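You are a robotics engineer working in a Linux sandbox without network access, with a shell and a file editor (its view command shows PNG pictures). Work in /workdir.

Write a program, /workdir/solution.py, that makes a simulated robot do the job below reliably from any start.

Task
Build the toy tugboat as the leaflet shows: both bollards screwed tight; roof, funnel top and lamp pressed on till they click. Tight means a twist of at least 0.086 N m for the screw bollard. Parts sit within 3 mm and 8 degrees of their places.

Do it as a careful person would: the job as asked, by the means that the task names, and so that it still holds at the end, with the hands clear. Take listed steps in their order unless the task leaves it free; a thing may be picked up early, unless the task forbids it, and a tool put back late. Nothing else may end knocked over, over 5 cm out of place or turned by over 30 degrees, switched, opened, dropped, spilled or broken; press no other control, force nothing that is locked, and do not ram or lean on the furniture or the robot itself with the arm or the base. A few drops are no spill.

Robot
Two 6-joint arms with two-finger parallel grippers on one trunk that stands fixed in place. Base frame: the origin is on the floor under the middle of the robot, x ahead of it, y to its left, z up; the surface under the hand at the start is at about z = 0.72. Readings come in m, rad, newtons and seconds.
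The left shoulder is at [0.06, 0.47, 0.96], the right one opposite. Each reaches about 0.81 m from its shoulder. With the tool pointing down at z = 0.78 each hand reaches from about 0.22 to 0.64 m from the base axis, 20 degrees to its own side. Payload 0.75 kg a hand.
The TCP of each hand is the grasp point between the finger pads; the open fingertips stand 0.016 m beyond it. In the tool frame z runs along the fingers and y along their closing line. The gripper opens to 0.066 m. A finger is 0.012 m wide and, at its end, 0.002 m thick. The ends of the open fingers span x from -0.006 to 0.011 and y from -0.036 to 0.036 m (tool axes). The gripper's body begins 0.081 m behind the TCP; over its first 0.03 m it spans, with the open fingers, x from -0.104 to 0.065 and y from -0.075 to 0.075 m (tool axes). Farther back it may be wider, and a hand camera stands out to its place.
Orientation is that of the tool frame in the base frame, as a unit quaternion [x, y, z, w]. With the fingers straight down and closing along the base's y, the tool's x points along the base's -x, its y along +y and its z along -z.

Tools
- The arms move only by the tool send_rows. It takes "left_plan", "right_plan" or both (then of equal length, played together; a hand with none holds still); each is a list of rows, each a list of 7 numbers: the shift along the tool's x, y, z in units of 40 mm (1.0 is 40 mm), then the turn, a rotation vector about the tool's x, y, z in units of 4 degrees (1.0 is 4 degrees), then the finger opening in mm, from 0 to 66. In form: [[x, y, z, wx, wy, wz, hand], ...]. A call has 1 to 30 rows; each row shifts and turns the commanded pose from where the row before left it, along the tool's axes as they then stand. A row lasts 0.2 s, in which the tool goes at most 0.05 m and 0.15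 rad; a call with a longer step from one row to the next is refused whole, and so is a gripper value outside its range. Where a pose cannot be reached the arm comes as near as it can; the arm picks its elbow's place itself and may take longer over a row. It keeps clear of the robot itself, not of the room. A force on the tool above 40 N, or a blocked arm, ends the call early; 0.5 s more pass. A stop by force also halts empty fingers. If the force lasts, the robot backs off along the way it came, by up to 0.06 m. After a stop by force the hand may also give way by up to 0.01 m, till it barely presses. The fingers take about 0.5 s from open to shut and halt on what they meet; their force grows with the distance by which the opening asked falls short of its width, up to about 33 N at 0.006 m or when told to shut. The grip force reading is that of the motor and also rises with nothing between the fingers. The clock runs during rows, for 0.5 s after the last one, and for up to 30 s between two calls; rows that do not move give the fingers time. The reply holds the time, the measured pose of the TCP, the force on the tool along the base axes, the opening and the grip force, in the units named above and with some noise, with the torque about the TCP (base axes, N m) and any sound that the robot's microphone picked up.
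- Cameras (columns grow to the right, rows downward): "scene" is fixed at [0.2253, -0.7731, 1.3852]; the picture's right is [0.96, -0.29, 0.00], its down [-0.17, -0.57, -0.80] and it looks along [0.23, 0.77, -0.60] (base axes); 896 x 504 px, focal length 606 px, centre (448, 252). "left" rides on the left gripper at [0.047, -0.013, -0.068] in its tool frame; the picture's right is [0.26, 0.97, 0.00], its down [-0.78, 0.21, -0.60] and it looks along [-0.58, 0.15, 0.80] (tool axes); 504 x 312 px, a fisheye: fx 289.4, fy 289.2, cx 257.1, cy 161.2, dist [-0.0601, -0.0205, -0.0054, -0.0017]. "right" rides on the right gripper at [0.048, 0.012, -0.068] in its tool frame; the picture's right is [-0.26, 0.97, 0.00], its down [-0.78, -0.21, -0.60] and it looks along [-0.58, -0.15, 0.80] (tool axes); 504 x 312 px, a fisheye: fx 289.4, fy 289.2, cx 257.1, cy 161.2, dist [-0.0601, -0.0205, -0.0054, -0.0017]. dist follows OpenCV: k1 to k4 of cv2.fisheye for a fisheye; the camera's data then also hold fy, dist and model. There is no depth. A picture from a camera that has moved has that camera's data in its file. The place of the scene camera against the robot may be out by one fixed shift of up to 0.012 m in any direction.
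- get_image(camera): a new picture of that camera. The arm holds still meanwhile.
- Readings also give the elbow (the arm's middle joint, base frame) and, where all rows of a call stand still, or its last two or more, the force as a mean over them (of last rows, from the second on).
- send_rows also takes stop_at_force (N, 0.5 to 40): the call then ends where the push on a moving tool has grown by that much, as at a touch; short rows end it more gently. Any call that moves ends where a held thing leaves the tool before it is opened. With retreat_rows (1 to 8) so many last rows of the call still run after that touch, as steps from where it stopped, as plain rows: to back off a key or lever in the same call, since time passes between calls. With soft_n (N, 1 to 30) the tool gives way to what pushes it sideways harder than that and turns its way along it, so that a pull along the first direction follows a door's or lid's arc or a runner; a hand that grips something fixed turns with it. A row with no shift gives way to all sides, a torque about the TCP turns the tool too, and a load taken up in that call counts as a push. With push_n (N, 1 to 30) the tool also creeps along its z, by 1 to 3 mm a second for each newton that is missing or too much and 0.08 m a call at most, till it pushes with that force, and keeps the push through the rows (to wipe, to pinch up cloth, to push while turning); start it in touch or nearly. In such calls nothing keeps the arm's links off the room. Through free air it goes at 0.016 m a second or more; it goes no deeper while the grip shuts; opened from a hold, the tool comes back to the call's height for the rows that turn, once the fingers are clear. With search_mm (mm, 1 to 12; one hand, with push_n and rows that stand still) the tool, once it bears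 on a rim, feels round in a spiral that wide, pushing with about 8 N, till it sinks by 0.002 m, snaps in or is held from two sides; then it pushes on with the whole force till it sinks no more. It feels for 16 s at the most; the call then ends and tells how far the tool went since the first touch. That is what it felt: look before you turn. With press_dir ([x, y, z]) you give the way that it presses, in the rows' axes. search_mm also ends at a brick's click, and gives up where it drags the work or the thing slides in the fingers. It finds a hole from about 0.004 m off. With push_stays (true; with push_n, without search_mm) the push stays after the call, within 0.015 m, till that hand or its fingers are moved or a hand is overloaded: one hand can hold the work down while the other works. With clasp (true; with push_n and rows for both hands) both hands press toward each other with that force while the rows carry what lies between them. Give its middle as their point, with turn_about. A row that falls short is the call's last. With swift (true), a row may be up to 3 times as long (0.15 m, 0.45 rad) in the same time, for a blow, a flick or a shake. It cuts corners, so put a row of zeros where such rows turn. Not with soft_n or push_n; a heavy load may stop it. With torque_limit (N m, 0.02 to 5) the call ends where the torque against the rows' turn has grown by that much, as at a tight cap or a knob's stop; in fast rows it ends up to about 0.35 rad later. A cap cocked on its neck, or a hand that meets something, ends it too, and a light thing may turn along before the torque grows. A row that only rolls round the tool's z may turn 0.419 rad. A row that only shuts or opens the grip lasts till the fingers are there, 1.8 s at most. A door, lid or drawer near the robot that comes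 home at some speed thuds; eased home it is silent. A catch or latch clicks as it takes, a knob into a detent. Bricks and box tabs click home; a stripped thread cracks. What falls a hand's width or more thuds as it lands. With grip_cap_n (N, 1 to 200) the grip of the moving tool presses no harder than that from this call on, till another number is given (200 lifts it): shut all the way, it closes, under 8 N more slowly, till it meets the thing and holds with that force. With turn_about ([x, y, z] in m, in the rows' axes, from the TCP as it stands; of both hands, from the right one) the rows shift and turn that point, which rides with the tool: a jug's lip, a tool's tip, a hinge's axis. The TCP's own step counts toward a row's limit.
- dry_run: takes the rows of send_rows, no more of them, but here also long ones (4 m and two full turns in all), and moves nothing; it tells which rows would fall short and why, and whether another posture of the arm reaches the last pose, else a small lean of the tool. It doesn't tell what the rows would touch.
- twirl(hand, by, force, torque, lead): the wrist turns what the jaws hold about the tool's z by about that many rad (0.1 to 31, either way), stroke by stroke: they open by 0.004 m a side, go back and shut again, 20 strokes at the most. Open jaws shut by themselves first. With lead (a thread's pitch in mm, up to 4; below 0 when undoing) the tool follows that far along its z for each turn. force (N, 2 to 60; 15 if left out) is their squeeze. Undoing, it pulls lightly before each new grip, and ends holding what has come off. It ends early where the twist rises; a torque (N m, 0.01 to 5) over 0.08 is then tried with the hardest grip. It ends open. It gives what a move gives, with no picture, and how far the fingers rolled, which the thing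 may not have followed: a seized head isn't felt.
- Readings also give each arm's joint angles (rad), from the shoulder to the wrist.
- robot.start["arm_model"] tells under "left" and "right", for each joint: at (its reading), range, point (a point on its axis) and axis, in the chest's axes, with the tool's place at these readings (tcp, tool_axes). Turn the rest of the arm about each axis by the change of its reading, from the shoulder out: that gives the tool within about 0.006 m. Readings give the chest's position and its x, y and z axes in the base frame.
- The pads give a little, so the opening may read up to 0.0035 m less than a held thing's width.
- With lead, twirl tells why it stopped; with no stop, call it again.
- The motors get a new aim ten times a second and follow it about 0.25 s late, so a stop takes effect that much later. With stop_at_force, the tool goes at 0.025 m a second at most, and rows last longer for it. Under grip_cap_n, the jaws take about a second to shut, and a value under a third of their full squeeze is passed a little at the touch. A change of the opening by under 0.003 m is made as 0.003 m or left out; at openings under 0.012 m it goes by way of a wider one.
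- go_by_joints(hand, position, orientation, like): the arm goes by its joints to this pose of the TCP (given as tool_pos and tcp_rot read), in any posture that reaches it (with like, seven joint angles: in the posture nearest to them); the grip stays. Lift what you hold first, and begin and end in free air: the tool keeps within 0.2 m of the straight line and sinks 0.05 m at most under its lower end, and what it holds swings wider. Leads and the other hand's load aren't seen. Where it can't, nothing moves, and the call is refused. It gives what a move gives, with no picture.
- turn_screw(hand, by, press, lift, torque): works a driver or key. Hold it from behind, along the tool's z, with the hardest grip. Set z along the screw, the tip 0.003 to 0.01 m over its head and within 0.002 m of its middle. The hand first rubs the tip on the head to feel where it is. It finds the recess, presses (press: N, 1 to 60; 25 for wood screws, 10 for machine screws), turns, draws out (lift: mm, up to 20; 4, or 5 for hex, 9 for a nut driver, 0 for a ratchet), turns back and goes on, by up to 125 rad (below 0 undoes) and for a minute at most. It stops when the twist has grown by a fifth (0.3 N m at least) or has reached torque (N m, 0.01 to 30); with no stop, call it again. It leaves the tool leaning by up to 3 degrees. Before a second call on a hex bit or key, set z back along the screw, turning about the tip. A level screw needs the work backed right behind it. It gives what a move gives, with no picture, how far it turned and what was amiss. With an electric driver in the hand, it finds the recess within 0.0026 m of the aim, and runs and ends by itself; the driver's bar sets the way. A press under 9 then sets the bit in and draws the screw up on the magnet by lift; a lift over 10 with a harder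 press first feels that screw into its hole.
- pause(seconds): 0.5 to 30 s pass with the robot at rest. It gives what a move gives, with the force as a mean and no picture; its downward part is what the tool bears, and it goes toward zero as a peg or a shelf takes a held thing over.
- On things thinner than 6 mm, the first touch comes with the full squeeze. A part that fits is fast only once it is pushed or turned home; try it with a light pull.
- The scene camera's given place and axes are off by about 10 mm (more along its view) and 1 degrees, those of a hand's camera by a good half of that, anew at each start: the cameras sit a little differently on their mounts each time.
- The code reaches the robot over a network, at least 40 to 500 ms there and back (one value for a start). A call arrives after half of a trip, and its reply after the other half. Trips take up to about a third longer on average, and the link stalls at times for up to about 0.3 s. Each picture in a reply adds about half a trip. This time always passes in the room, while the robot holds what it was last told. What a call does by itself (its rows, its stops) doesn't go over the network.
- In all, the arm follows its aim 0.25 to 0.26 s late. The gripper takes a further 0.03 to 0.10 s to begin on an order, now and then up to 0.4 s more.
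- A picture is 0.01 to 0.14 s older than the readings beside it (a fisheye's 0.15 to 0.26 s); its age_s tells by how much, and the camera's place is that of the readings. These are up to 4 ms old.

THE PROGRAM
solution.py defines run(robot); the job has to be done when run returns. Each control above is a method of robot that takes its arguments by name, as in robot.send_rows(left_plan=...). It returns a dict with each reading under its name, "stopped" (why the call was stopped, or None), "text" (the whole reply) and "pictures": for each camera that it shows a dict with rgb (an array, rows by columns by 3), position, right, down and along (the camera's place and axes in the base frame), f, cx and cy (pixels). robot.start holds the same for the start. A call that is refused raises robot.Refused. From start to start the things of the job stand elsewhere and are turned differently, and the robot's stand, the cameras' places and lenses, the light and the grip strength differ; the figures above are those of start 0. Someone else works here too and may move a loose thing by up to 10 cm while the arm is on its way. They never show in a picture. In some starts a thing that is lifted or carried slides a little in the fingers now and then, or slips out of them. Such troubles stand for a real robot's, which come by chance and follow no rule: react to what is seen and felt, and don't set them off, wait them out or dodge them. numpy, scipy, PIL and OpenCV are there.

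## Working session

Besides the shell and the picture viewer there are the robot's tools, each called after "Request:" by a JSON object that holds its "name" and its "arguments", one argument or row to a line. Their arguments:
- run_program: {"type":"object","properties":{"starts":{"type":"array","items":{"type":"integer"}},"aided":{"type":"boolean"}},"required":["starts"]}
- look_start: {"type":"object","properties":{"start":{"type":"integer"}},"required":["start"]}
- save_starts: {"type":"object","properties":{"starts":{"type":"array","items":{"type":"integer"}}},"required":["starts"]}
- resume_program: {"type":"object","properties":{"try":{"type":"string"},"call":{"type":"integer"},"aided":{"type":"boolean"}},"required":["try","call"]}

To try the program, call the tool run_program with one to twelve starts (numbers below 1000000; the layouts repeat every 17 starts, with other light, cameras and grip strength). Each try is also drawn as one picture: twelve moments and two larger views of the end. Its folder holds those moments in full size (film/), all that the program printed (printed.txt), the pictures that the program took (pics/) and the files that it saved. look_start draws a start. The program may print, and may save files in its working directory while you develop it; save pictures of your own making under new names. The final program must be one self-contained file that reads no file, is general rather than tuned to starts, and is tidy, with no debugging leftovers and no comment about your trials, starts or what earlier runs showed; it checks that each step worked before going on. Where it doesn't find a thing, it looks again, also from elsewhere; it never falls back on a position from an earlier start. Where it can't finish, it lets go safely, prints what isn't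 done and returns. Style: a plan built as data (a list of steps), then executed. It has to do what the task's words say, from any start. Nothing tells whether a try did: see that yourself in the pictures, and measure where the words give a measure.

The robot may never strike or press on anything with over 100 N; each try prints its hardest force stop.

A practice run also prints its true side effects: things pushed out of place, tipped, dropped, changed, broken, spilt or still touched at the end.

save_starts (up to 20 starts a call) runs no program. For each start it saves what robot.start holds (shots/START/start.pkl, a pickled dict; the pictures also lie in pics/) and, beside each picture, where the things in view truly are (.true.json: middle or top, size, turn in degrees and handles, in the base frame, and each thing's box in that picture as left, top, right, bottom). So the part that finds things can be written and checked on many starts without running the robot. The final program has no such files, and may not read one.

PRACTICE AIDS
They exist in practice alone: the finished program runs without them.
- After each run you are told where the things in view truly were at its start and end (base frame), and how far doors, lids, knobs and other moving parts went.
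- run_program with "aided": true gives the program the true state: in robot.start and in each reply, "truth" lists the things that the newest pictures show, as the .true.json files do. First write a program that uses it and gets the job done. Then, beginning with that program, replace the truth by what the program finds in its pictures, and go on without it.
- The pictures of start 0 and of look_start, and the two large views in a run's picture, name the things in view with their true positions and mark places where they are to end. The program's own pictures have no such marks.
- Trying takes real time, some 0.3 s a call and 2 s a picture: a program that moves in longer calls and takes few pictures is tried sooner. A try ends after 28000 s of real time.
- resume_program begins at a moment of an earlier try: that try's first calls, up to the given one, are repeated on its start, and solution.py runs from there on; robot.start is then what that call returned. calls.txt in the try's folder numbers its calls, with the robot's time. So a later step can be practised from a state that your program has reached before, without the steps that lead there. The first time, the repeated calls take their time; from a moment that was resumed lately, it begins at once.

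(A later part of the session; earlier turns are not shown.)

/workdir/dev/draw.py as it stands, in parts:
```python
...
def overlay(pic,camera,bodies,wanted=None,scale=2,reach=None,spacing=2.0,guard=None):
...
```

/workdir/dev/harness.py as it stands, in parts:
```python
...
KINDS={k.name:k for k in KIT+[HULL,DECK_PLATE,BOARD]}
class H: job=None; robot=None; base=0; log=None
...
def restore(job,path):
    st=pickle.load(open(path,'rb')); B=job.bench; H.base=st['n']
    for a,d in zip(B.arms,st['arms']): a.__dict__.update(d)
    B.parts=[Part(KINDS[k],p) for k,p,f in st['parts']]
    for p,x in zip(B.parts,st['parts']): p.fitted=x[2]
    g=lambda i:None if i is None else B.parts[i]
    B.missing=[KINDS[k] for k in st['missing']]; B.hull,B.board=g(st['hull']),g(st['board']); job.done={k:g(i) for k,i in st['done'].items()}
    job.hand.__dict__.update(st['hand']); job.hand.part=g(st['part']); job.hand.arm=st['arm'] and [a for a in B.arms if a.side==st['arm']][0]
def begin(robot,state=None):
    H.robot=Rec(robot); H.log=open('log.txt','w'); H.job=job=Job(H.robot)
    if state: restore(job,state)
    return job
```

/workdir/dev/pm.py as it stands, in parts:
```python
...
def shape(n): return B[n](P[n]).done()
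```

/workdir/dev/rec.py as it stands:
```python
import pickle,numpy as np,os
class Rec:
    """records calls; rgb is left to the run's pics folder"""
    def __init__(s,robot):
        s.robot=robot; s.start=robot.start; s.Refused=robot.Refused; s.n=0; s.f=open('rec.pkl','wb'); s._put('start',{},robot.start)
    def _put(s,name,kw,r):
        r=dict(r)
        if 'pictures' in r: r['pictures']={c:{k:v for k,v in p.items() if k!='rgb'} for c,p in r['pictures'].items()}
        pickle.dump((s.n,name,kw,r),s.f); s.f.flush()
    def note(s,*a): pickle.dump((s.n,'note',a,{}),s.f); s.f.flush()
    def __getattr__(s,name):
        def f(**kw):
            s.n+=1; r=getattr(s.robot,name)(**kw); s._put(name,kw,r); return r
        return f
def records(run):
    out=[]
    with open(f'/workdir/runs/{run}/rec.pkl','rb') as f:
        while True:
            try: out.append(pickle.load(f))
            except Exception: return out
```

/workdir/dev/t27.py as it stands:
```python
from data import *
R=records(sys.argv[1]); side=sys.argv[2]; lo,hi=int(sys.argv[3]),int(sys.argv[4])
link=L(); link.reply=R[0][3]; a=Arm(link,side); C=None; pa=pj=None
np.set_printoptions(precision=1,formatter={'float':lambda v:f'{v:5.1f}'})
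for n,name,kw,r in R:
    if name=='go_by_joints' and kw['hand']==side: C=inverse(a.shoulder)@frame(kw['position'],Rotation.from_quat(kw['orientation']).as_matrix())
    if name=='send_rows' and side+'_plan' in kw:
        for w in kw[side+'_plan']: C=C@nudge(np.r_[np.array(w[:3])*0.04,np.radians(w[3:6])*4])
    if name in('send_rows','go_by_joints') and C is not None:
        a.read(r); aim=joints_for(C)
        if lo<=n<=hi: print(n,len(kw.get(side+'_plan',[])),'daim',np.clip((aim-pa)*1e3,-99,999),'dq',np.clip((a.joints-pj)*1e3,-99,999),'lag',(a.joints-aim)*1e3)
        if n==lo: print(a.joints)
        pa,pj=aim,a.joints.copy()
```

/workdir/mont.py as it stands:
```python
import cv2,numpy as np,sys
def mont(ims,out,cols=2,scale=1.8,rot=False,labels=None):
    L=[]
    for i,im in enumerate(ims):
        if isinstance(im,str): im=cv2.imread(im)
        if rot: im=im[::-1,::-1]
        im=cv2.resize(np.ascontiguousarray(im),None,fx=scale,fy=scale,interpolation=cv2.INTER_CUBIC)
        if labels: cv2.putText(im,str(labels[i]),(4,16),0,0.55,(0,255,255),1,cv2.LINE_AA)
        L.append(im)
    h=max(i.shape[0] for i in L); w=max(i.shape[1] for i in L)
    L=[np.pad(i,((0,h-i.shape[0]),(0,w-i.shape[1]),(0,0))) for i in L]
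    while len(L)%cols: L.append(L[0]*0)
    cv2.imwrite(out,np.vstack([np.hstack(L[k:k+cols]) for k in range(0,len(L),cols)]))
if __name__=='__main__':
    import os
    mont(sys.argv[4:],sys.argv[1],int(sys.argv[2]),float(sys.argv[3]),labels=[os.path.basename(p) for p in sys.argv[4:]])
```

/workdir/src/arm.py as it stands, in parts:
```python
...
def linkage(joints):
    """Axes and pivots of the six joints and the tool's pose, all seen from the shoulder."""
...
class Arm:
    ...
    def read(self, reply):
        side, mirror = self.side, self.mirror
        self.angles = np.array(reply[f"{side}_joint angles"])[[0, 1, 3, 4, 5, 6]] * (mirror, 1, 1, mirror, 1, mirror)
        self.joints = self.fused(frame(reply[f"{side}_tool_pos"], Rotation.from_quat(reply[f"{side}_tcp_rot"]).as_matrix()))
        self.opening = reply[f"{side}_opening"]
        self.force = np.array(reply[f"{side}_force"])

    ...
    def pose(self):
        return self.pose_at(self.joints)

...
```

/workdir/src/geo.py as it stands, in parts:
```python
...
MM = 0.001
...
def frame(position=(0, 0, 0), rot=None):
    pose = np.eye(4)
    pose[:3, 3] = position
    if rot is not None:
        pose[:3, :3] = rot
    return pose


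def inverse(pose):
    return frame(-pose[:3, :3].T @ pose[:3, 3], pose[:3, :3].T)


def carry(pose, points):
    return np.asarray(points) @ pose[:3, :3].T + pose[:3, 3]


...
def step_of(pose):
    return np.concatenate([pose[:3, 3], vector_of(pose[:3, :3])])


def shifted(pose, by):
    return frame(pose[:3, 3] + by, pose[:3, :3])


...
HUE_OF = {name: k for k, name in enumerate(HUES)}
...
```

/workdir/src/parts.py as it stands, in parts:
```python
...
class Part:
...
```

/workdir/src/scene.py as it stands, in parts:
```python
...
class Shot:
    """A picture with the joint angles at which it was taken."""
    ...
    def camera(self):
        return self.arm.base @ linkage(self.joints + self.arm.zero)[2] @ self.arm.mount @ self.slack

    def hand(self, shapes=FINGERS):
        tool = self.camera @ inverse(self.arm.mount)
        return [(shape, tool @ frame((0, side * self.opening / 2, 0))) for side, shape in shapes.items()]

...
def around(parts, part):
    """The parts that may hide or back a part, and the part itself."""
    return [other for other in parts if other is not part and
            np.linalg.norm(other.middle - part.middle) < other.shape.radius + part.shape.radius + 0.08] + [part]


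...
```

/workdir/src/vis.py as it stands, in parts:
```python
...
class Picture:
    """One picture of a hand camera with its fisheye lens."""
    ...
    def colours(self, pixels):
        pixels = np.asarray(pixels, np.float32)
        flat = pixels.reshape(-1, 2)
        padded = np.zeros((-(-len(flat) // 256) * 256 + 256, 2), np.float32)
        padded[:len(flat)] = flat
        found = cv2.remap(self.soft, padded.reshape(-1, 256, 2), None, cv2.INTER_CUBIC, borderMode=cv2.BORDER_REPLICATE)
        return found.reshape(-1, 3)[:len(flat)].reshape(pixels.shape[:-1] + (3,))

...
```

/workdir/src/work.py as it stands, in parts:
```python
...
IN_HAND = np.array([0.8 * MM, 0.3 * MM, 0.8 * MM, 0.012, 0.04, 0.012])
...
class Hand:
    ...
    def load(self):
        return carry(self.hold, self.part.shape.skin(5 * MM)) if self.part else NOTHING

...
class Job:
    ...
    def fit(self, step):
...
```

View /workdir/v/a.png

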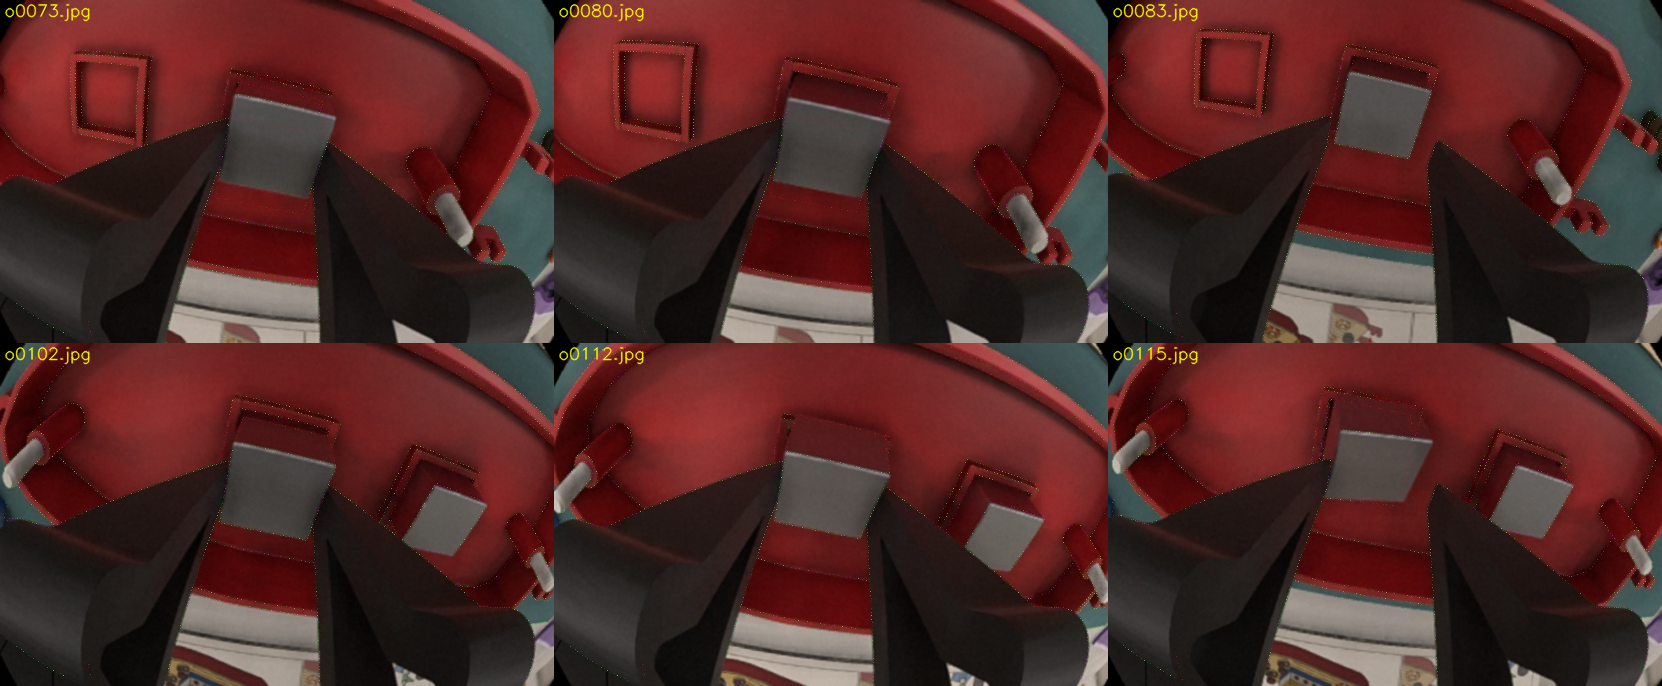

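```bash
cd /workdir/dev; cat > t28.py <<'E'
import pickle,numpy as np,sys
sys.path[:0]=['/workdir/src']
from arm import *
np.set_printoptions(precision=1,formatter={'float':lambda v:f'{v:5.1f}'},linewidth=200)
import glob
D=pickle.load(open(glob.glob('/workdir/runs/013*/D.pkl')[0],'rb'))
tags=list(dict.fromkeys(d[0] for d in D))
for t in tags[5:]:
    L=np.array([(j2-aims[-1])*1e3 for tag,aims,j,m,j2 in D if tag==t]); S=np.array([(aims[-1]-m)*1e3 for tag,aims,j,m,j2 in D if tag==t])
    P=np.array([(linkage(j2)[2]-linkage(aims[-1])[2])[:3,3]*1e3 for tag,aims,j,m,j2 in D if tag==t])
    print(t,'mean',L.mean(0),'sd',L.std(0),'pos',P.mean(0),P.std(0)); 
    if t in('step','pulse','pulse40','dither12','all'): print('   q5 lag',L[:,4],'\n   q5 stp',S[:,4])
for t in tags[2:5]:
    j=int(t[-1]); print(t,np.array([(j2-j1)[j]*1e3 for tag,aims,j1,m,j2 in D if tag==t]),'\n   ',np.array([(j2-aims[-1])[j]*1e3 for tag,aims,j1,m,j2 in D if tag==t]))
E
python3 t28.py; cat ../src/vis.py | sed -n 95,173p
```

```text
step mean [  0.3  26.4   8.4  -1.1   4.9   1.1] sd [  0.2   0.5   1.7   3.3   4.0   5.7] pos [ -3.5   3.1 -18.6] [  0.9   0.6   0.8]
   q5 lag [  0.5   3.4  -2.0   9.6   3.6  10.3   2.8   9.9   1.1   9.8   5.6   9.2   4.0   1.5] 
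   q5 stp [ 12.5   0.1   1.9  -7.7   0.6  -6.4   1.8 -13.8  26.0 -25.8   2.7  13.2  -0.4  -3.6]
ramp mean [  0.2  24.6   8.4  -0.5   3.6   0.1] sd [  0.2   0.6   1.5   3.7   4.7   5.3] pos [ -3.2   2.9 -17.5] [  0.7   0.7   0.5]
step+wait mean [  0.2  23.3   4.7  -0.3   6.0   1.7] sd [  0.2   0.4   1.4   3.0   4.3   4.9] pos [ -2.7   2.5 -15.5] [  0.7   0.7   0.4]
dither12 mean [  0.5  22.7   6.9  -1.8   1.6  -0.3] sd [  0.3   0.4   1.0   1.5   2.7   1.7] pos [ -2.6   2.2 -15.7] [  0.5   0.4   0.4]
   q5 lag [  1.3   4.3  -0.4   1.2   4.4   7.1   0.6   1.9  -4.3  -0.3   2.2   2.7  -0.8   3.2] 
   q5 stp [  9.3  -1.0  -4.7   5.0  -3.8  -2.5   2.2   2.5  -1.4  -4.8   6.7   2.1  -6.4  -2.4]
dither25 mean [  1.0  22.9  10.4  -2.1  -2.0   1.2] sd [  0.4   0.4   3.4   1.8   3.7   1.9] pos [ -2.6   2.6 -16.9] [  0.6   0.7   1.1]
slow20 mean [  1.1  23.2  12.3  -2.6  -6.8   1.3] sd [  0.2   0.3   2.9   2.8   4.0   2.7] pos [ -2.3   2.3 -17.4] [  0.6   0.7   0.9]
pulse mean [  0.9  22.8  16.1  -4.8 -10.6  -2.7] sd [  0.2   0.4   2.1   2.1   3.2   3.2] pos [ -2.9   2.0 -18.3] [  0.7   0.4   0.6]
   q5 lag [-10.5 -10.4 -12.8 -13.5 -12.0  -5.2 -14.4 -14.9  -7.8  -7.5 -10.4  -8.2 -15.5  -5.9] 
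   q5 stp [ -0.5  -7.8   0.6   3.8   2.6  -7.6   6.3  -3.3   5.0  -8.3   7.6  -7.0   5.3  -0.9]
pulse40 mean [  0.8  23.1  14.4  -3.8 -12.5  -3.6] sd [  0.3   0.4   2.0   1.6   4.0   2.1] pos [ -2.2   1.6 -17.7] [  0.6   0.6   0.6]
   q5 lag [-11.2 -13.7 -13.4 -13.9 -13.3 -10.5  -8.0 -12.7 -15.2  -8.5  -3.9 -11.9 -16.8 -21.2] 
   q5 stp [  3.7  -0.1  -2.4  -3.2   3.5  -6.9   9.3  -8.1  -1.5   8.1   0.4  -6.4  -2.0  10.0]
all mean [  1.4  29.1  15.6  -2.2 -13.1   1.8] sd [  0.8   2.4   4.0   2.1   2.5   2.2] pos [ -2.3   2.5 -21.6] [  1.0   0.6   1.5]
   q5 lag [-10.3 -16.3 -15.5 -15.5 -13.5 -10.5 -15.3 -13.0  -7.1 -13.4 -14.2 -15.2 -12.6 -11.4] 
   q5 stp [ -3.6   0.7   2.0  -2.9   2.2   1.1  -1.2  -0.3  -7.5   7.4   2.4  -4.1   2.4  -8.5]
stair0 [  0.2   0.3  -0.2   0.1   3.0   1.3   3.8   1.7   1.7   0.8   2.9   1.2   0.5   1.1   4.4   1.0   2.3   3.6   0.0   0.1  -0.0   0.0  -0.2  -0.0  -2.8  -0.7  -2.7  -1.1  -1.3  -4.4  -0.4  -3.2  -2.1
   0.2  -2.2  -1.9] 
    [ -2.0  -3.7  -5.9  -7.7  -6.8  -7.5  -5.6  -5.9  -6.2  -7.4  -6.5  -7.3  -8.9  -9.8  -7.4  -8.4  -8.1  -6.5  -4.5  -2.4  -0.4   1.6   3.4   5.4   4.6   5.9   5.2   6.2   6.9   4.5   6.1   4.9   4.8
   7.0   6.8   6.9]
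stair1 [  0.1  -0.4   0.8   2.7   2.4   1.7   9.8   0.4  -0.1   3.4   1.7   3.0   1.2   7.2   2.0   4.9   0.4   5.3   0.1   0.4  -0.2   0.4   0.2   0.2  -0.3  -0.3  -1.4  -0.2   0.2  -7.6  -0.1  -6.0  -0.3
  -7.8  -1.0  -1.1] 
    [ 16.7  13.2  11.0  10.7  10.1   8.8  15.6  13.0  10.0  10.4   9.1   9.1   7.3  11.5  10.6  12.4   9.9  12.1  15.3  18.7  21.4  24.8  28.0  31.3  34.0  36.6  38.2  41.0  44.2  39.6  42.5  39.6  42.3
  37.4  39.5  41.3]
stair2 [ -0.3   2.7   8.0   0.8  -0.2   3.1  13.7  -0.5   3.8   6.8  -0.2   0.1   5.0   0.4   2.4   6.5   3.1  -0.7   0.1   0.2  -0.2  -3.1  -8.1   0.0  -3.9  -2.9  -6.1  -4.2  -0.5  -3.2  -0.9  -0.8  -3.4
  -8.7  -1.8  -1.7] 
    [  1.8   1.5   6.4   4.2   1.0   1.1  11.8   8.3   9.1  12.9   9.7   6.7   8.7   6.1   5.5   9.0   9.1   5.5   8.6  11.8  14.6  14.5   9.4  12.5  11.6  11.7   8.6   7.4   9.9   9.7  11.8  14.0  13.6
   7.9   9.2  10.5]

def expected_edges(picture, camera, bodies, wanted, spacing=4.0, guard=None):
    """For each wanted body, its edges that should show, with the colour step expected across them."""
    found = []
    for index in wanted:
        shape, pose = bodies[index]
        local = inverse(camera) @ pose
        edge, fraction = shape.outline(inverse(local)[:3, 3], spacing / picture.focal[0])
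        points, tangents = shape.on_edges(edge, fraction)
        seen = carry(local, points)
        pixels = picture.project(seen)
        along = unit(picture.project(carry(local, points + tangents * 1e-4)) - pixels)
        edges = Edges(body=index, edge=edge, fraction=fraction, points=points, pixels=pixels,
                      normals=along[:, ::-1] * (1, -1), depth=np.linalg.norm(seen, axis=1))
        keep = picture.holds(pixels, 3.0) & (seen[:, 2] > 0)
        if guard is not None:
            cell = np.clip(np.round(pixels).astype(int), 0, picture.size - 1)
            keep &= ~guard[cell[:, 1], cell[:, 0]]
        found.append(edges.only(keep))
    if not found:
        return []
    probes = np.concatenate([e.pixels[:, None] + e.normals[:, None] * np.array([-1.3, -0.25, 0.25, 1.3])[:, None]
                             for e in found])
    depth, owner, colour, _ = render(camera, bodies, picture.rays(probes.reshape(-1, 2)))
    depth, owner, colour = depth.reshape(-1, 4), owner.reshape(-1, 4), colour.reshape(-1, 4, 3)
    start = 0
    for k, edges in enumerate(found):
        part = slice(start, start + len(edges.depth))
        start = part.stop
        beyond, mine = depth[part] - edges.depth[:, None], owner[part] == edges.body
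        slack = 0.0008 + 0.012 * edges.depth[:, None]
        touching = (mine & (np.abs(beyond) < 2 * slack))[:, 1:3].any(1)
        open_view = (beyond[:, 1:3].max(1) > -0.5 * slack[:, 0]) & ((beyond > -slack) | mine).all(1)
        gap = np.clip(np.minimum(beyond[:, 2], 1) - np.minimum(beyond[:, 1], 1), -0.008, 0.008) / 0.008
        gap = np.where(np.abs(gap) > 0.3, gap, 0)[:, None]
        before, after = colour[part, 0] * (1 + 0.2 * np.minimum(gap, 0)), colour[part, 3] * (1 - 0.2 * np.maximum(gap, 0))
        edges.step, edges.border = after - before, mine[:, 0] != mine[:, 3]
        plain = (np.abs(colour[part, 0] - colour[part, 1]).max(1) < 25) & (np.abs(colour[part, 2] - colour[part, 3]).max(1) < 25)
        edges.plain = plain
        found[k] = edges.only(touching & open_view & (np.linalg.norm(edges.step, axis=1) > 14))
    return found


def match_edges(picture, edges, reach):
    """Search across each expected edge for the colour step that suits it best."""
    steps = np.arange(-reach - 1.0, reach + 1.01, 0.5)
    lines = edges.pixels[:, None] + edges.normals[:, None] * steps[:, None]
    side = edges.normals[:, None, ::-1] * (1, -1)
    profile = (picture.colours(lines - side) + picture.colours(lines) + picture.colours(lines + side)) / 3
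    slope = profile[:, 2:] - profile[:, :-2]
    steps = steps[1:-1]
    way = unit(edges.step)[:, None]
    rise = (slope * way).sum(2)
    stray = np.linalg.norm(slope - rise[..., None] * way, axis=2)
    peak = np.zeros_like(rise, bool)
    peak[:, 1:-1] = (rise[:, 1:-1] >= rise[:, :-2]) & (rise[:, 1:-1] > rise[:, 2:])
    due = np.linalg.norm(edges.step, axis=1)[:, None] * 0.3
    merit = np.minimum(rise - 0.5 * stray, due + 0.2 * rise) * np.exp(-0.5 * (steps / (0.8 * reach)) ** 2)
    merit = np.where(peak & picture.holds(lines[:, 1:-1], 1.0), merit, -1)
    best = np.clip(merit.argmax(1), 1, len(steps) - 2)
    row = np.arange(len(best))
    low, top, high = rise[row, best - 1], rise[row, best], rise[row, best + 1]
    offset = steps[best] + 0.25 * np.clip((low - high) / np.minimum(low - 2 * top + high, -1e-6), -1, 1)
    edges.offset = offset
    edges.target = edges.pixels + edges.normals * offset[:, None]
    edges.weight = np.where((merit[row, best] > 0) & (top > np.maximum(2.0, 0.2 * due[:, 0])), top ** 2 / (top ** 2 + 64), 0)
    edges.weight *= np.where(edges.plain, 1, 0.4)
    return edges


def edge_terms(picture, local, edges, scale):
    """Residuals in pixels, their derivatives by a small motion of the body in its own frame, and robust weights."""
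    seen = carry(local, edges.points)
    pixels = picture.project(seen)
    miss = ((pixels - edges.target) * edges.normals).sum(1)
    slope = np.stack([((picture.project(seen + 1e-6 * axis) - pixels) * edges.normals).sum(1) / 1e-6
                      for axis in local[:3, :3].T], 1)
    weight = edges.weight / (1 + (miss / scale) ** 2) ** 2
    return miss, np.hstack([slope, cross(edges.points, slope)]), weight
```

```bash
cd /workdir; sed -n 1,94p src/vis.py; python3 -c "
import cv2
from mont import mont
import glob
fs=sorted(glob.glob('runs/014_start2/pics/*'));print(fs[:30])"
```

```text
from geo import *
# ---------------------------------------------------------------- pictures

class Picture:
    """One picture of a hand camera with its fisheye lens."""

    def __init__(self, data):
        self.soft = cv2.GaussianBlur(data["rgb"].astype(np.float32), (0, 0), 0.6)
        self.size = np.array(self.soft.shape[1::-1])
        self.odds = None
        self.focal = np.array([data["f"], data["fy"]])
        self.centre = np.array([data["cx"], data["cy"]])
        self.dist = np.array(data["dist"])
        self.given = frame(data["position"], Rotation.from_matrix(
            np.column_stack([data["right"], data["down"], data["along"]])).as_matrix())
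        self.angles = np.linspace(0, 1.35, 600)
        self.bent = self._bend(self.angles)

    def _bend(self, angle):
        k, square = self.dist, angle * angle
        return angle * (1 + square * (k[0] + square * (k[1] + square * (k[2] + square * k[3]))))

    def project(self, points):
        """Pixels of points given in the camera's frame."""
        off_axis = np.maximum(np.hypot(points[..., 0], points[..., 1]), 1e-9)
        angle = np.arctan2(off_axis, points[..., 2])
        bent = np.where(angle < 1.3, self._bend(np.minimum(angle, 1.3)), angle)
        return self.centre + self.focal * points[..., :2] * (bent / off_axis)[..., None]

    def rays(self, pixels):
        flat = (np.asarray(pixels, float) - self.centre) / self.focal
        bent = np.maximum(np.linalg.norm(flat, axis=-1), 1e-9)
        angle = np.interp(bent, self.bent, self.angles)
        return np.concatenate([flat * (np.sin(angle) / bent)[..., None], np.cos(angle)[..., None]], -1)

    def holds(self, pixels, margin=2.0):
        framed = ((pixels >= margin) & (pixels <= self.size - 1 - margin)).all(-1)
        return framed & (np.linalg.norm((pixels - self.centre) / self.focal, axis=-1) < 0.93)

    def colours(self, pixels):
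        pixels = np.asarray(pixels, np.float32)
        flat = pixels.reshape(-1, 2)
        padded = np.zeros((-(-len(flat) // 256) * 256 + 256, 2), np.float32)
        padded[:len(flat)] = flat
        found = cv2.remap(self.soft, padded.reshape(-1, 256, 2), None, cv2.INTER_CUBIC, borderMode=cv2.BORDER_REPLICATE)
        return found.reshape(-1, 3)[:len(flat)].reshape(pixels.shape[:-1] + (3,))

    def board_colour(self):
        """The colour in which the board shows, or None if too little of it does."""
        pixels = self.soft[::3, ::3].reshape(-1, 3)
        tint = np.log(pixels[:, ::2] + 8) - np.log(pixels[:, 1:2] + 8)
        board = (tint[:, 0] < -0.14) & (np.abs(tint[:, 1]) < 0.16) & (pixels[:, 1] > 50)
        if board.mean() < 0.02:
            return None
        board = (np.abs(tint - np.median(tint[board], 0)).max(1) < 0.07) & (pixels[:, 1] > 50)
        return np.median(pixels[board], 0)

    def sort_hues(self, board):
        """Work out for every other pixel how likely each paint is."""
        logs = np.log(cv2.resize(self.soft, None, fx=0.5, fy=0.5, interpolation=cv2.INTER_AREA) * (PAINTS["teal"] / board) + 8)
        features = np.stack([logs.mean(2), logs[..., 0] - logs[..., 1], logs[..., 2] - logs[..., 1]], -1)[:, :, None]
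        table = np.array(list(HUES.values()), np.float32)
        distance = (((features.astype(np.float32) - table[:, 0::2]) / table[:, 1::2]) ** 2).sum(3)
        odds = (1 + distance / 8) ** -5.5 / table[:, 1::2].prod(1) ** 0.5
        self.odds = (255 * odds / (odds.sum(2, keepdims=True) + 0.02)).astype(np.uint8)

    def hues(self, pixels):
        cell = np.clip((pixels + 0.5) / 2, 0, self.size // 2 - 1).astype(int)
        return self.odds[cell[..., 1], cell[..., 0]]


def render(camera, bodies, rays):
    """Depth, body index, shaded colour and hue that a camera would see along its rays; bodies are (shape, pose)."""
    depth, owner, hue = np.full(len(rays), np.inf), np.full(len(rays), -1), np.full(len(rays), -1)
    colour = np.tile(np.array(PAINTS["table"], np.float32), (len(rays), 1))
    for index, (shape, pose) in enumerate(bodies):
        local = inverse(pose) @ camera
        reach, face = shape.cast(local[:3, 3], rays @ local[:3, :3].T)
        nearer = np.flatnonzero(reach < depth)
        upward = shape.normals[face[nearer]] @ pose[2, :3]
        depth[nearer], owner[nearer], hue[nearer] = reach[nearer], index, shape.paints[face[nearer]]
        colour[nearer] = shape.colours[face[nearer]] * (0.72 + 0.28 * upward)[:, None]
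    return depth, owner, colour, hue


class Edges:
    """Points on the visible edges of one body in one picture, and where the picture shows them."""

    def __init__(self, **fields):
        self.__dict__.update(fields)

    def only(self, keep):
        return Edges(**{k: v[keep] if isinstance(v, np.ndarray) else v for k, v in self.__dict__.items()})

['runs/014_start2/pics/069_left.json', 'runs/014_start2/pics/069_left.png', 'runs/014_start2/pics/072_left.json', 'runs/014_start2/pics/072_left.png', 'runs/014_start2/pics/088_left.json', 'runs/014_start2/pics/088_left.png', 'runs/014_start2/pics/090_left.json', 'runs/014_start2/pics/090_left.png', 'runs/014_start2/pics/099_left.json', 'runs/014_start2/pics/099_left.png', 'runs/014_start2/pics/102_left.json', 'runs/014_start2/pics/102_left.png', 'runs/014_start2/pics/106_left.json', 'runs/014_start2/pics/106_left.png', 'runs/014_start2/pics/122_left.json', 'runs/014_start2/pics/122_left.png', 'runs/014_start2/pics/124_left.json', 'runs/014_start2/pics/124_left.png', 'runs/014_start2/pics/136_left.json', 'runs/014_start2/pics/136_left.png', 'runs/014_start2/pics/139_left.json', 'runs/014_start2/pics/139_left.png']
```

```bash
cd /workdir; python3 - <<'E'
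s=open('src/vis.py').read()
s=s.replace('''        depth[nearer], owner[nearer], hue[nearer] = reach[nearer], index, shape.paints[face[nearer]]
        colour[nearer] = shape.colours[face[nearer]] * (0.72 + 0.28 * upward)[:, None]
''','''        mirrors = (shape.paints[face[nearer]] == HUE_OF["steel"]) & (upward < 0.5)
        depth[nearer], owner[nearer], hue[nearer] = reach[nearer], index, np.where(mirrors, -1, shape.paints[face[nearer]])
        colour[nearer] = shape.colours[face[nearer]] * np.where(mirrors, 0.36, 0.72 + 0.28 * upward)[:, None]
''')
open('src/vis.py','w').write(s)
E
cat > dev/replay.py <<'E'
"""rebuild a logged look offline"""
from harness import *
from rec import records
import glob,json
from mont import mont
class L: pass
def run_of(r): return os.path.basename(sorted(glob.glob(f'/workdir/runs/{r}*'))[0])
_c={}
def look_of(run,n):
    run=run_of(run)
    if run not in _c:
        R=records(run); base=int(open(f'/workdir/runs/{run}/log.txt').readline().split()[0]) if not os.path.exists(f'/workdir/runs/{run}/base') else int(open(f'/workdir/runs/{run}/base').read())
        fs=sorted(f for f in glob.glob(f'/workdir/runs/{run}/pics/*.png') if not os.path.basename(f).startswith('000'))
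        G=[(k+base,kw,r) for k,name,kw,r in R if name=='get_image']
        assert len(fs)==len(G),(len(fs),len(G))
        _c[run]=R,{k:(f,kw,r) for (k,kw,r),f in zip(G,fs)}
    R,G=_c[run]; f,kw,r=G[n]; st=pickle.load(open(f'/workdir/runs/{run}/o{n:04d}.pkl','rb'))
    d=dict(r['pictures'][kw['camera']]); d['rgb']=cv2.imread(f)[...,::-1]
    link=L(); link.reply=R[0][3]; a=Arm(link,st['side']); a.mount=st['mount']; a.opening=st['opening']
    shot=Shot(a,Picture(d)); shot.slack=shot.slack@inverse(shot.camera)@st['camera']
    shot.extra=st
    return shot,[Part(KINDS[k],p) for k,p in st['parts']]
def show(shot,parts,reach=2): return overlay(shot.picture,shot.camera,[(p.shape,p.pose) for p in parts]+shot.hand(),reach=reach,spacing=3.0)
def held_of(shot,parts):
    T=shot.camera@inverse(shot.arm.mount); return T,min(parts,key=lambda p:np.linalg.norm(p.middle-carry(T,PAD)))
E
cd dev; cat > t29.py <<'E'
from replay import *
ims=[]
for n in (71,73,80,100,102,112):
    shot,P=look_of('014',n); T,p=held_of(shot,P); p0=p.pose; A=T@frame(PAD)
    for dx in (-3,0,3):
        p.pose=A@frame((dx*MM,0,0))@inverse(A)@p0
        q=fit([shot],around(P,p),[p],IN_HAND,(10,6,4,2,2),A,True); print(n,dx,q,step_of(inverse(A)@p.pose@inverse(p0)@A)/U)
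    ims.append(show(shot,P)[100:500,250:750])
mont(ims,'/workdir/v/a.png',3,1)
E
python3 t29.py
```

```text
Traceback (most recent call last):
  File "/workdir/dev/t29.py", line 4, in <module>
    shot,P=look_of('014',n); T,p=held_of(shot,P); p0=p.pose; A=T@frame(PAD)
           ~~~~~~~^^^^^^^^^
  File "/workdir/dev/replay.py", line 15, in look_of
    assert len(fs)==len(G),(len(fs),len(G))
           ^^^^^^^^^^^^^^^
AssertionError: (11, 10)
```

View /workdir/v/a.png

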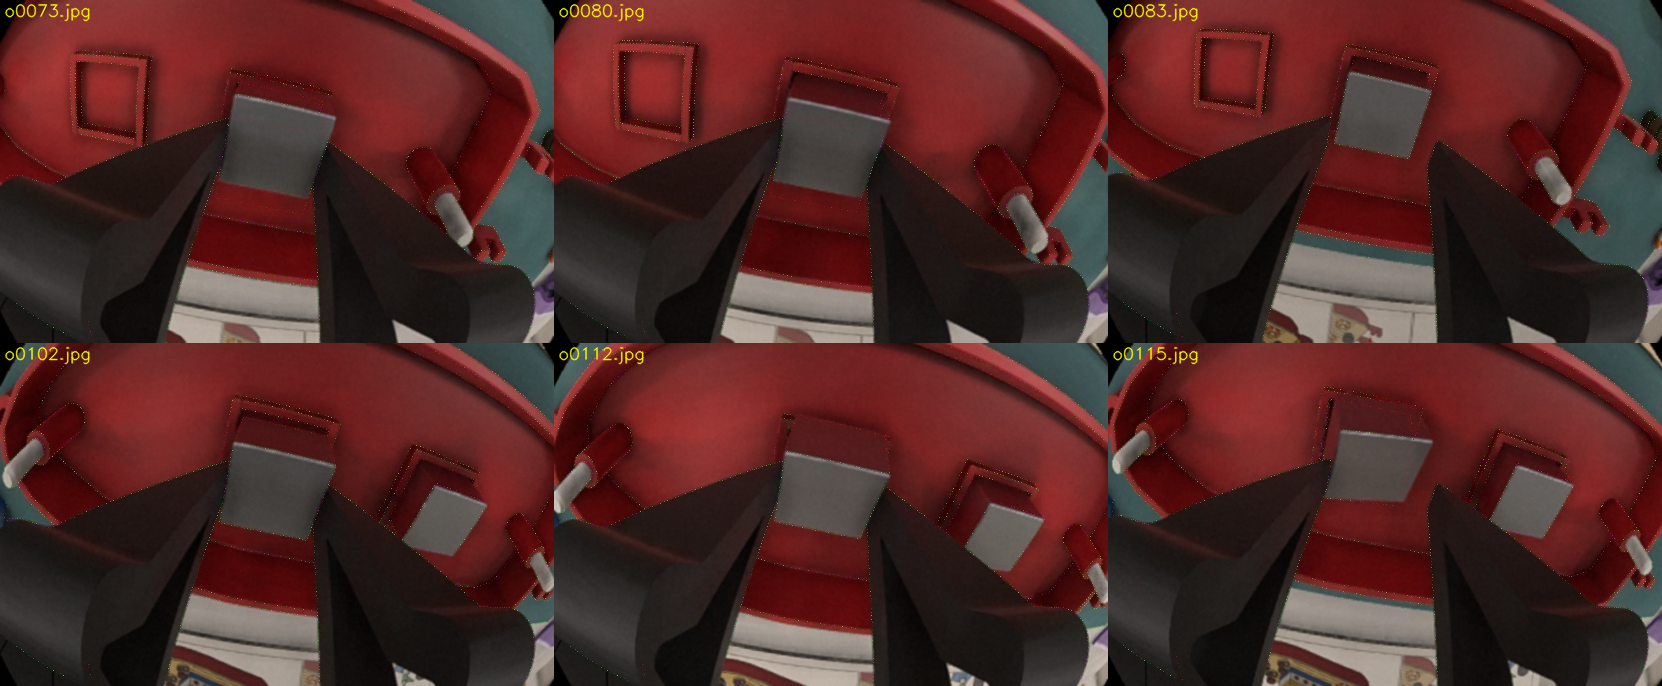

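```bash
cd /workdir/dev; python3 - <<'E'
s=open('replay.py').read()
s=s.replace("assert len(fs)==len(G),(len(fs),len(G))","fs=fs[len(fs)-len(G):]").replace("class L: pass","class L: pass\nif os.path.exists('/workdir/v/a.png'): os.remove('/workdir/v/a.png')")
open('replay.py','w').write(s)
s=open('harness.py').read()
s=s.replace("    if state: restore(job,state)\n","    if state: restore(job,state)\n    open('base','w').write(str(H.base))\n")
open('harness.py','w').write(s)
E
python3 t29.py
```

```text
71 -3 (0.4266666666666667, 220) [-1.81  0.24  2.04  0.18  0.42  0.02]
71 0 (0.40789473684210525, 223) [-0.85  0.21  1.19  0.28 -1.29  0.07]
71 3 (0.6103896103896104, 226) [ 3.51  0.16  1.4   0.07 -3.86  0.24]
73 -3 (0.4144144144144144, 217) [-1.9   0.23  1.12  0.07  1.74 -0.07]
73 0 (0.3901345291479821, 218) [-1.08  0.13  0.63  0.2  -1.2   0.12]
73 3 (0.6724890829694323, 224) [ 5.59  0.16  1.32 -0.01 -0.74  0.1 ]
80 -3 (0.27472527472527475, 177) [-3.    0.08  0.22  0.04  0.29  0.16]
80 0 (0.29508196721311475, 178) [-0.17  0.09  0.3   0.08  0.45  0.26]
80 3 (0.8074866310160428, 182) [5.11 0.17 0.5  0.03 2.32 0.16]
100 -3 (0.7043478260869566, 225) [-0.92  0.24  1.33 -0.02 -1.56  0.01]
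100 0 (0.6508620689655172, 227) [-0.57  0.15  0.85 -0.06 -0.96 -0.  ]
100 3 (0.6094420600858369, 228) [-0.12  0.02  0.19 -0.02 -0.2   0.01]
102 -3 (0.6855895196506551, 224) [-0.53  0.08  0.79 -0.11 -0.98 -0.03]
102 0 (0.691304347826087, 225) [-0.26  0.06  0.4   0.06 -0.49  0.07]
102 3 (0.6239316239316239, 229) [ 1.44 -0.    0.4   0.03  7.8  -0.02]
112 -3 (0.6508620689655172, 227) [-0.14  0.05  0.21 -0.07 -0.1  -0.02]
112 0 (0.6508620689655172, 227) [ 0.05  0.   -0.06 -0.02  0.13  0.  ]
112 3 (0.648068669527897, 228) [ 0.28 -0.04 -0.4   0.04  0.43 -0.  ]
```

View /workdir/v/a.png

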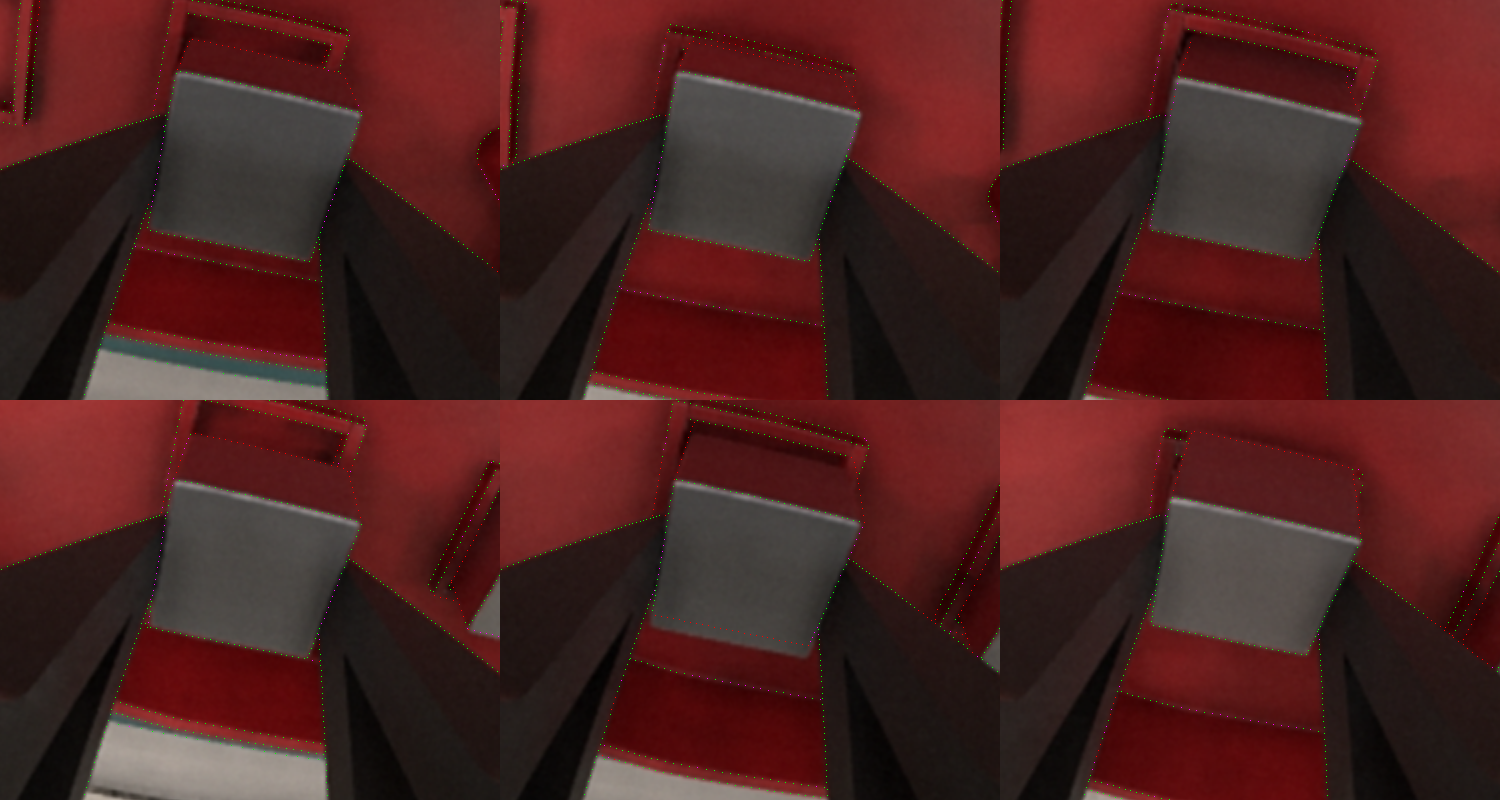

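```bash
cd /workdir/dev; cat > t29.py <<'E'
from replay import *
ims=[]
for n in (58,86):
    shot,P=look_of('014',n); T,p=held_of(shot,P); p0=p.pose; A=T@frame(PAD)
    ims.append(show(shot,P)[100:500,250:750])
    for dx in (-3,0,3):
        p.pose=shifted(p0,T[:3,0]*(1,1,0)*dx*MM)
        q=fit([shot],around(P,p),[p],NEARBY*(0.5,0.5,1,1,1,0.3),(12,8,5,3,2)); print(n,dx,q,step_of(inverse(A)@p.pose@inverse(p0)@A)/U)
    ims.append(show(shot,P)[100:500,250:750])
mont(ims,'/workdir/v/a.png',2,1.2)
E
python3 t29.py; python3 t27.py 014_start2 left 1 15 2>&1 | tail -3
```

```text
58 -3 (0.7790055248618785, 176) [ 0.   -0.    0.   -0.    0.    0.01]
58 0 (0.7845303867403315, 176) [ 0.01 -0.    0.   -0.    0.    0.01]
58 3 (0.7790055248618785, 176) [ 0.01 -0.    0.   -0.    0.    0.02]
86 -3 (0.782608695652174, 179) [-0.01 -0.    0.   -0.   -0.   -0.01]
86 0 (0.7771739130434783, 179) [-0.01 -0.    0.   -0.   -0.   -0.02]
86 3 (0.7880434782608695, 179) [-0.01 -0.    0.   -0.   -0.   -0.02]
    for w in kw[side+'_plan']: C=C@nudge(np.r_[np.array(w[:3])*0.04,np.radians(w[3:6])*4])
                                 ~^~~~~~~~~~~~~~~~~~~~~~~~~~~~~~~~~~~~~~~~~~~~~~~~~~~~~~~~
ValueError: matmul: Input operand 0 does not have enough dimensions (has 0, gufunc core with signature (n?,k),(k,m?)->(n?,m?) requires 1)
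```

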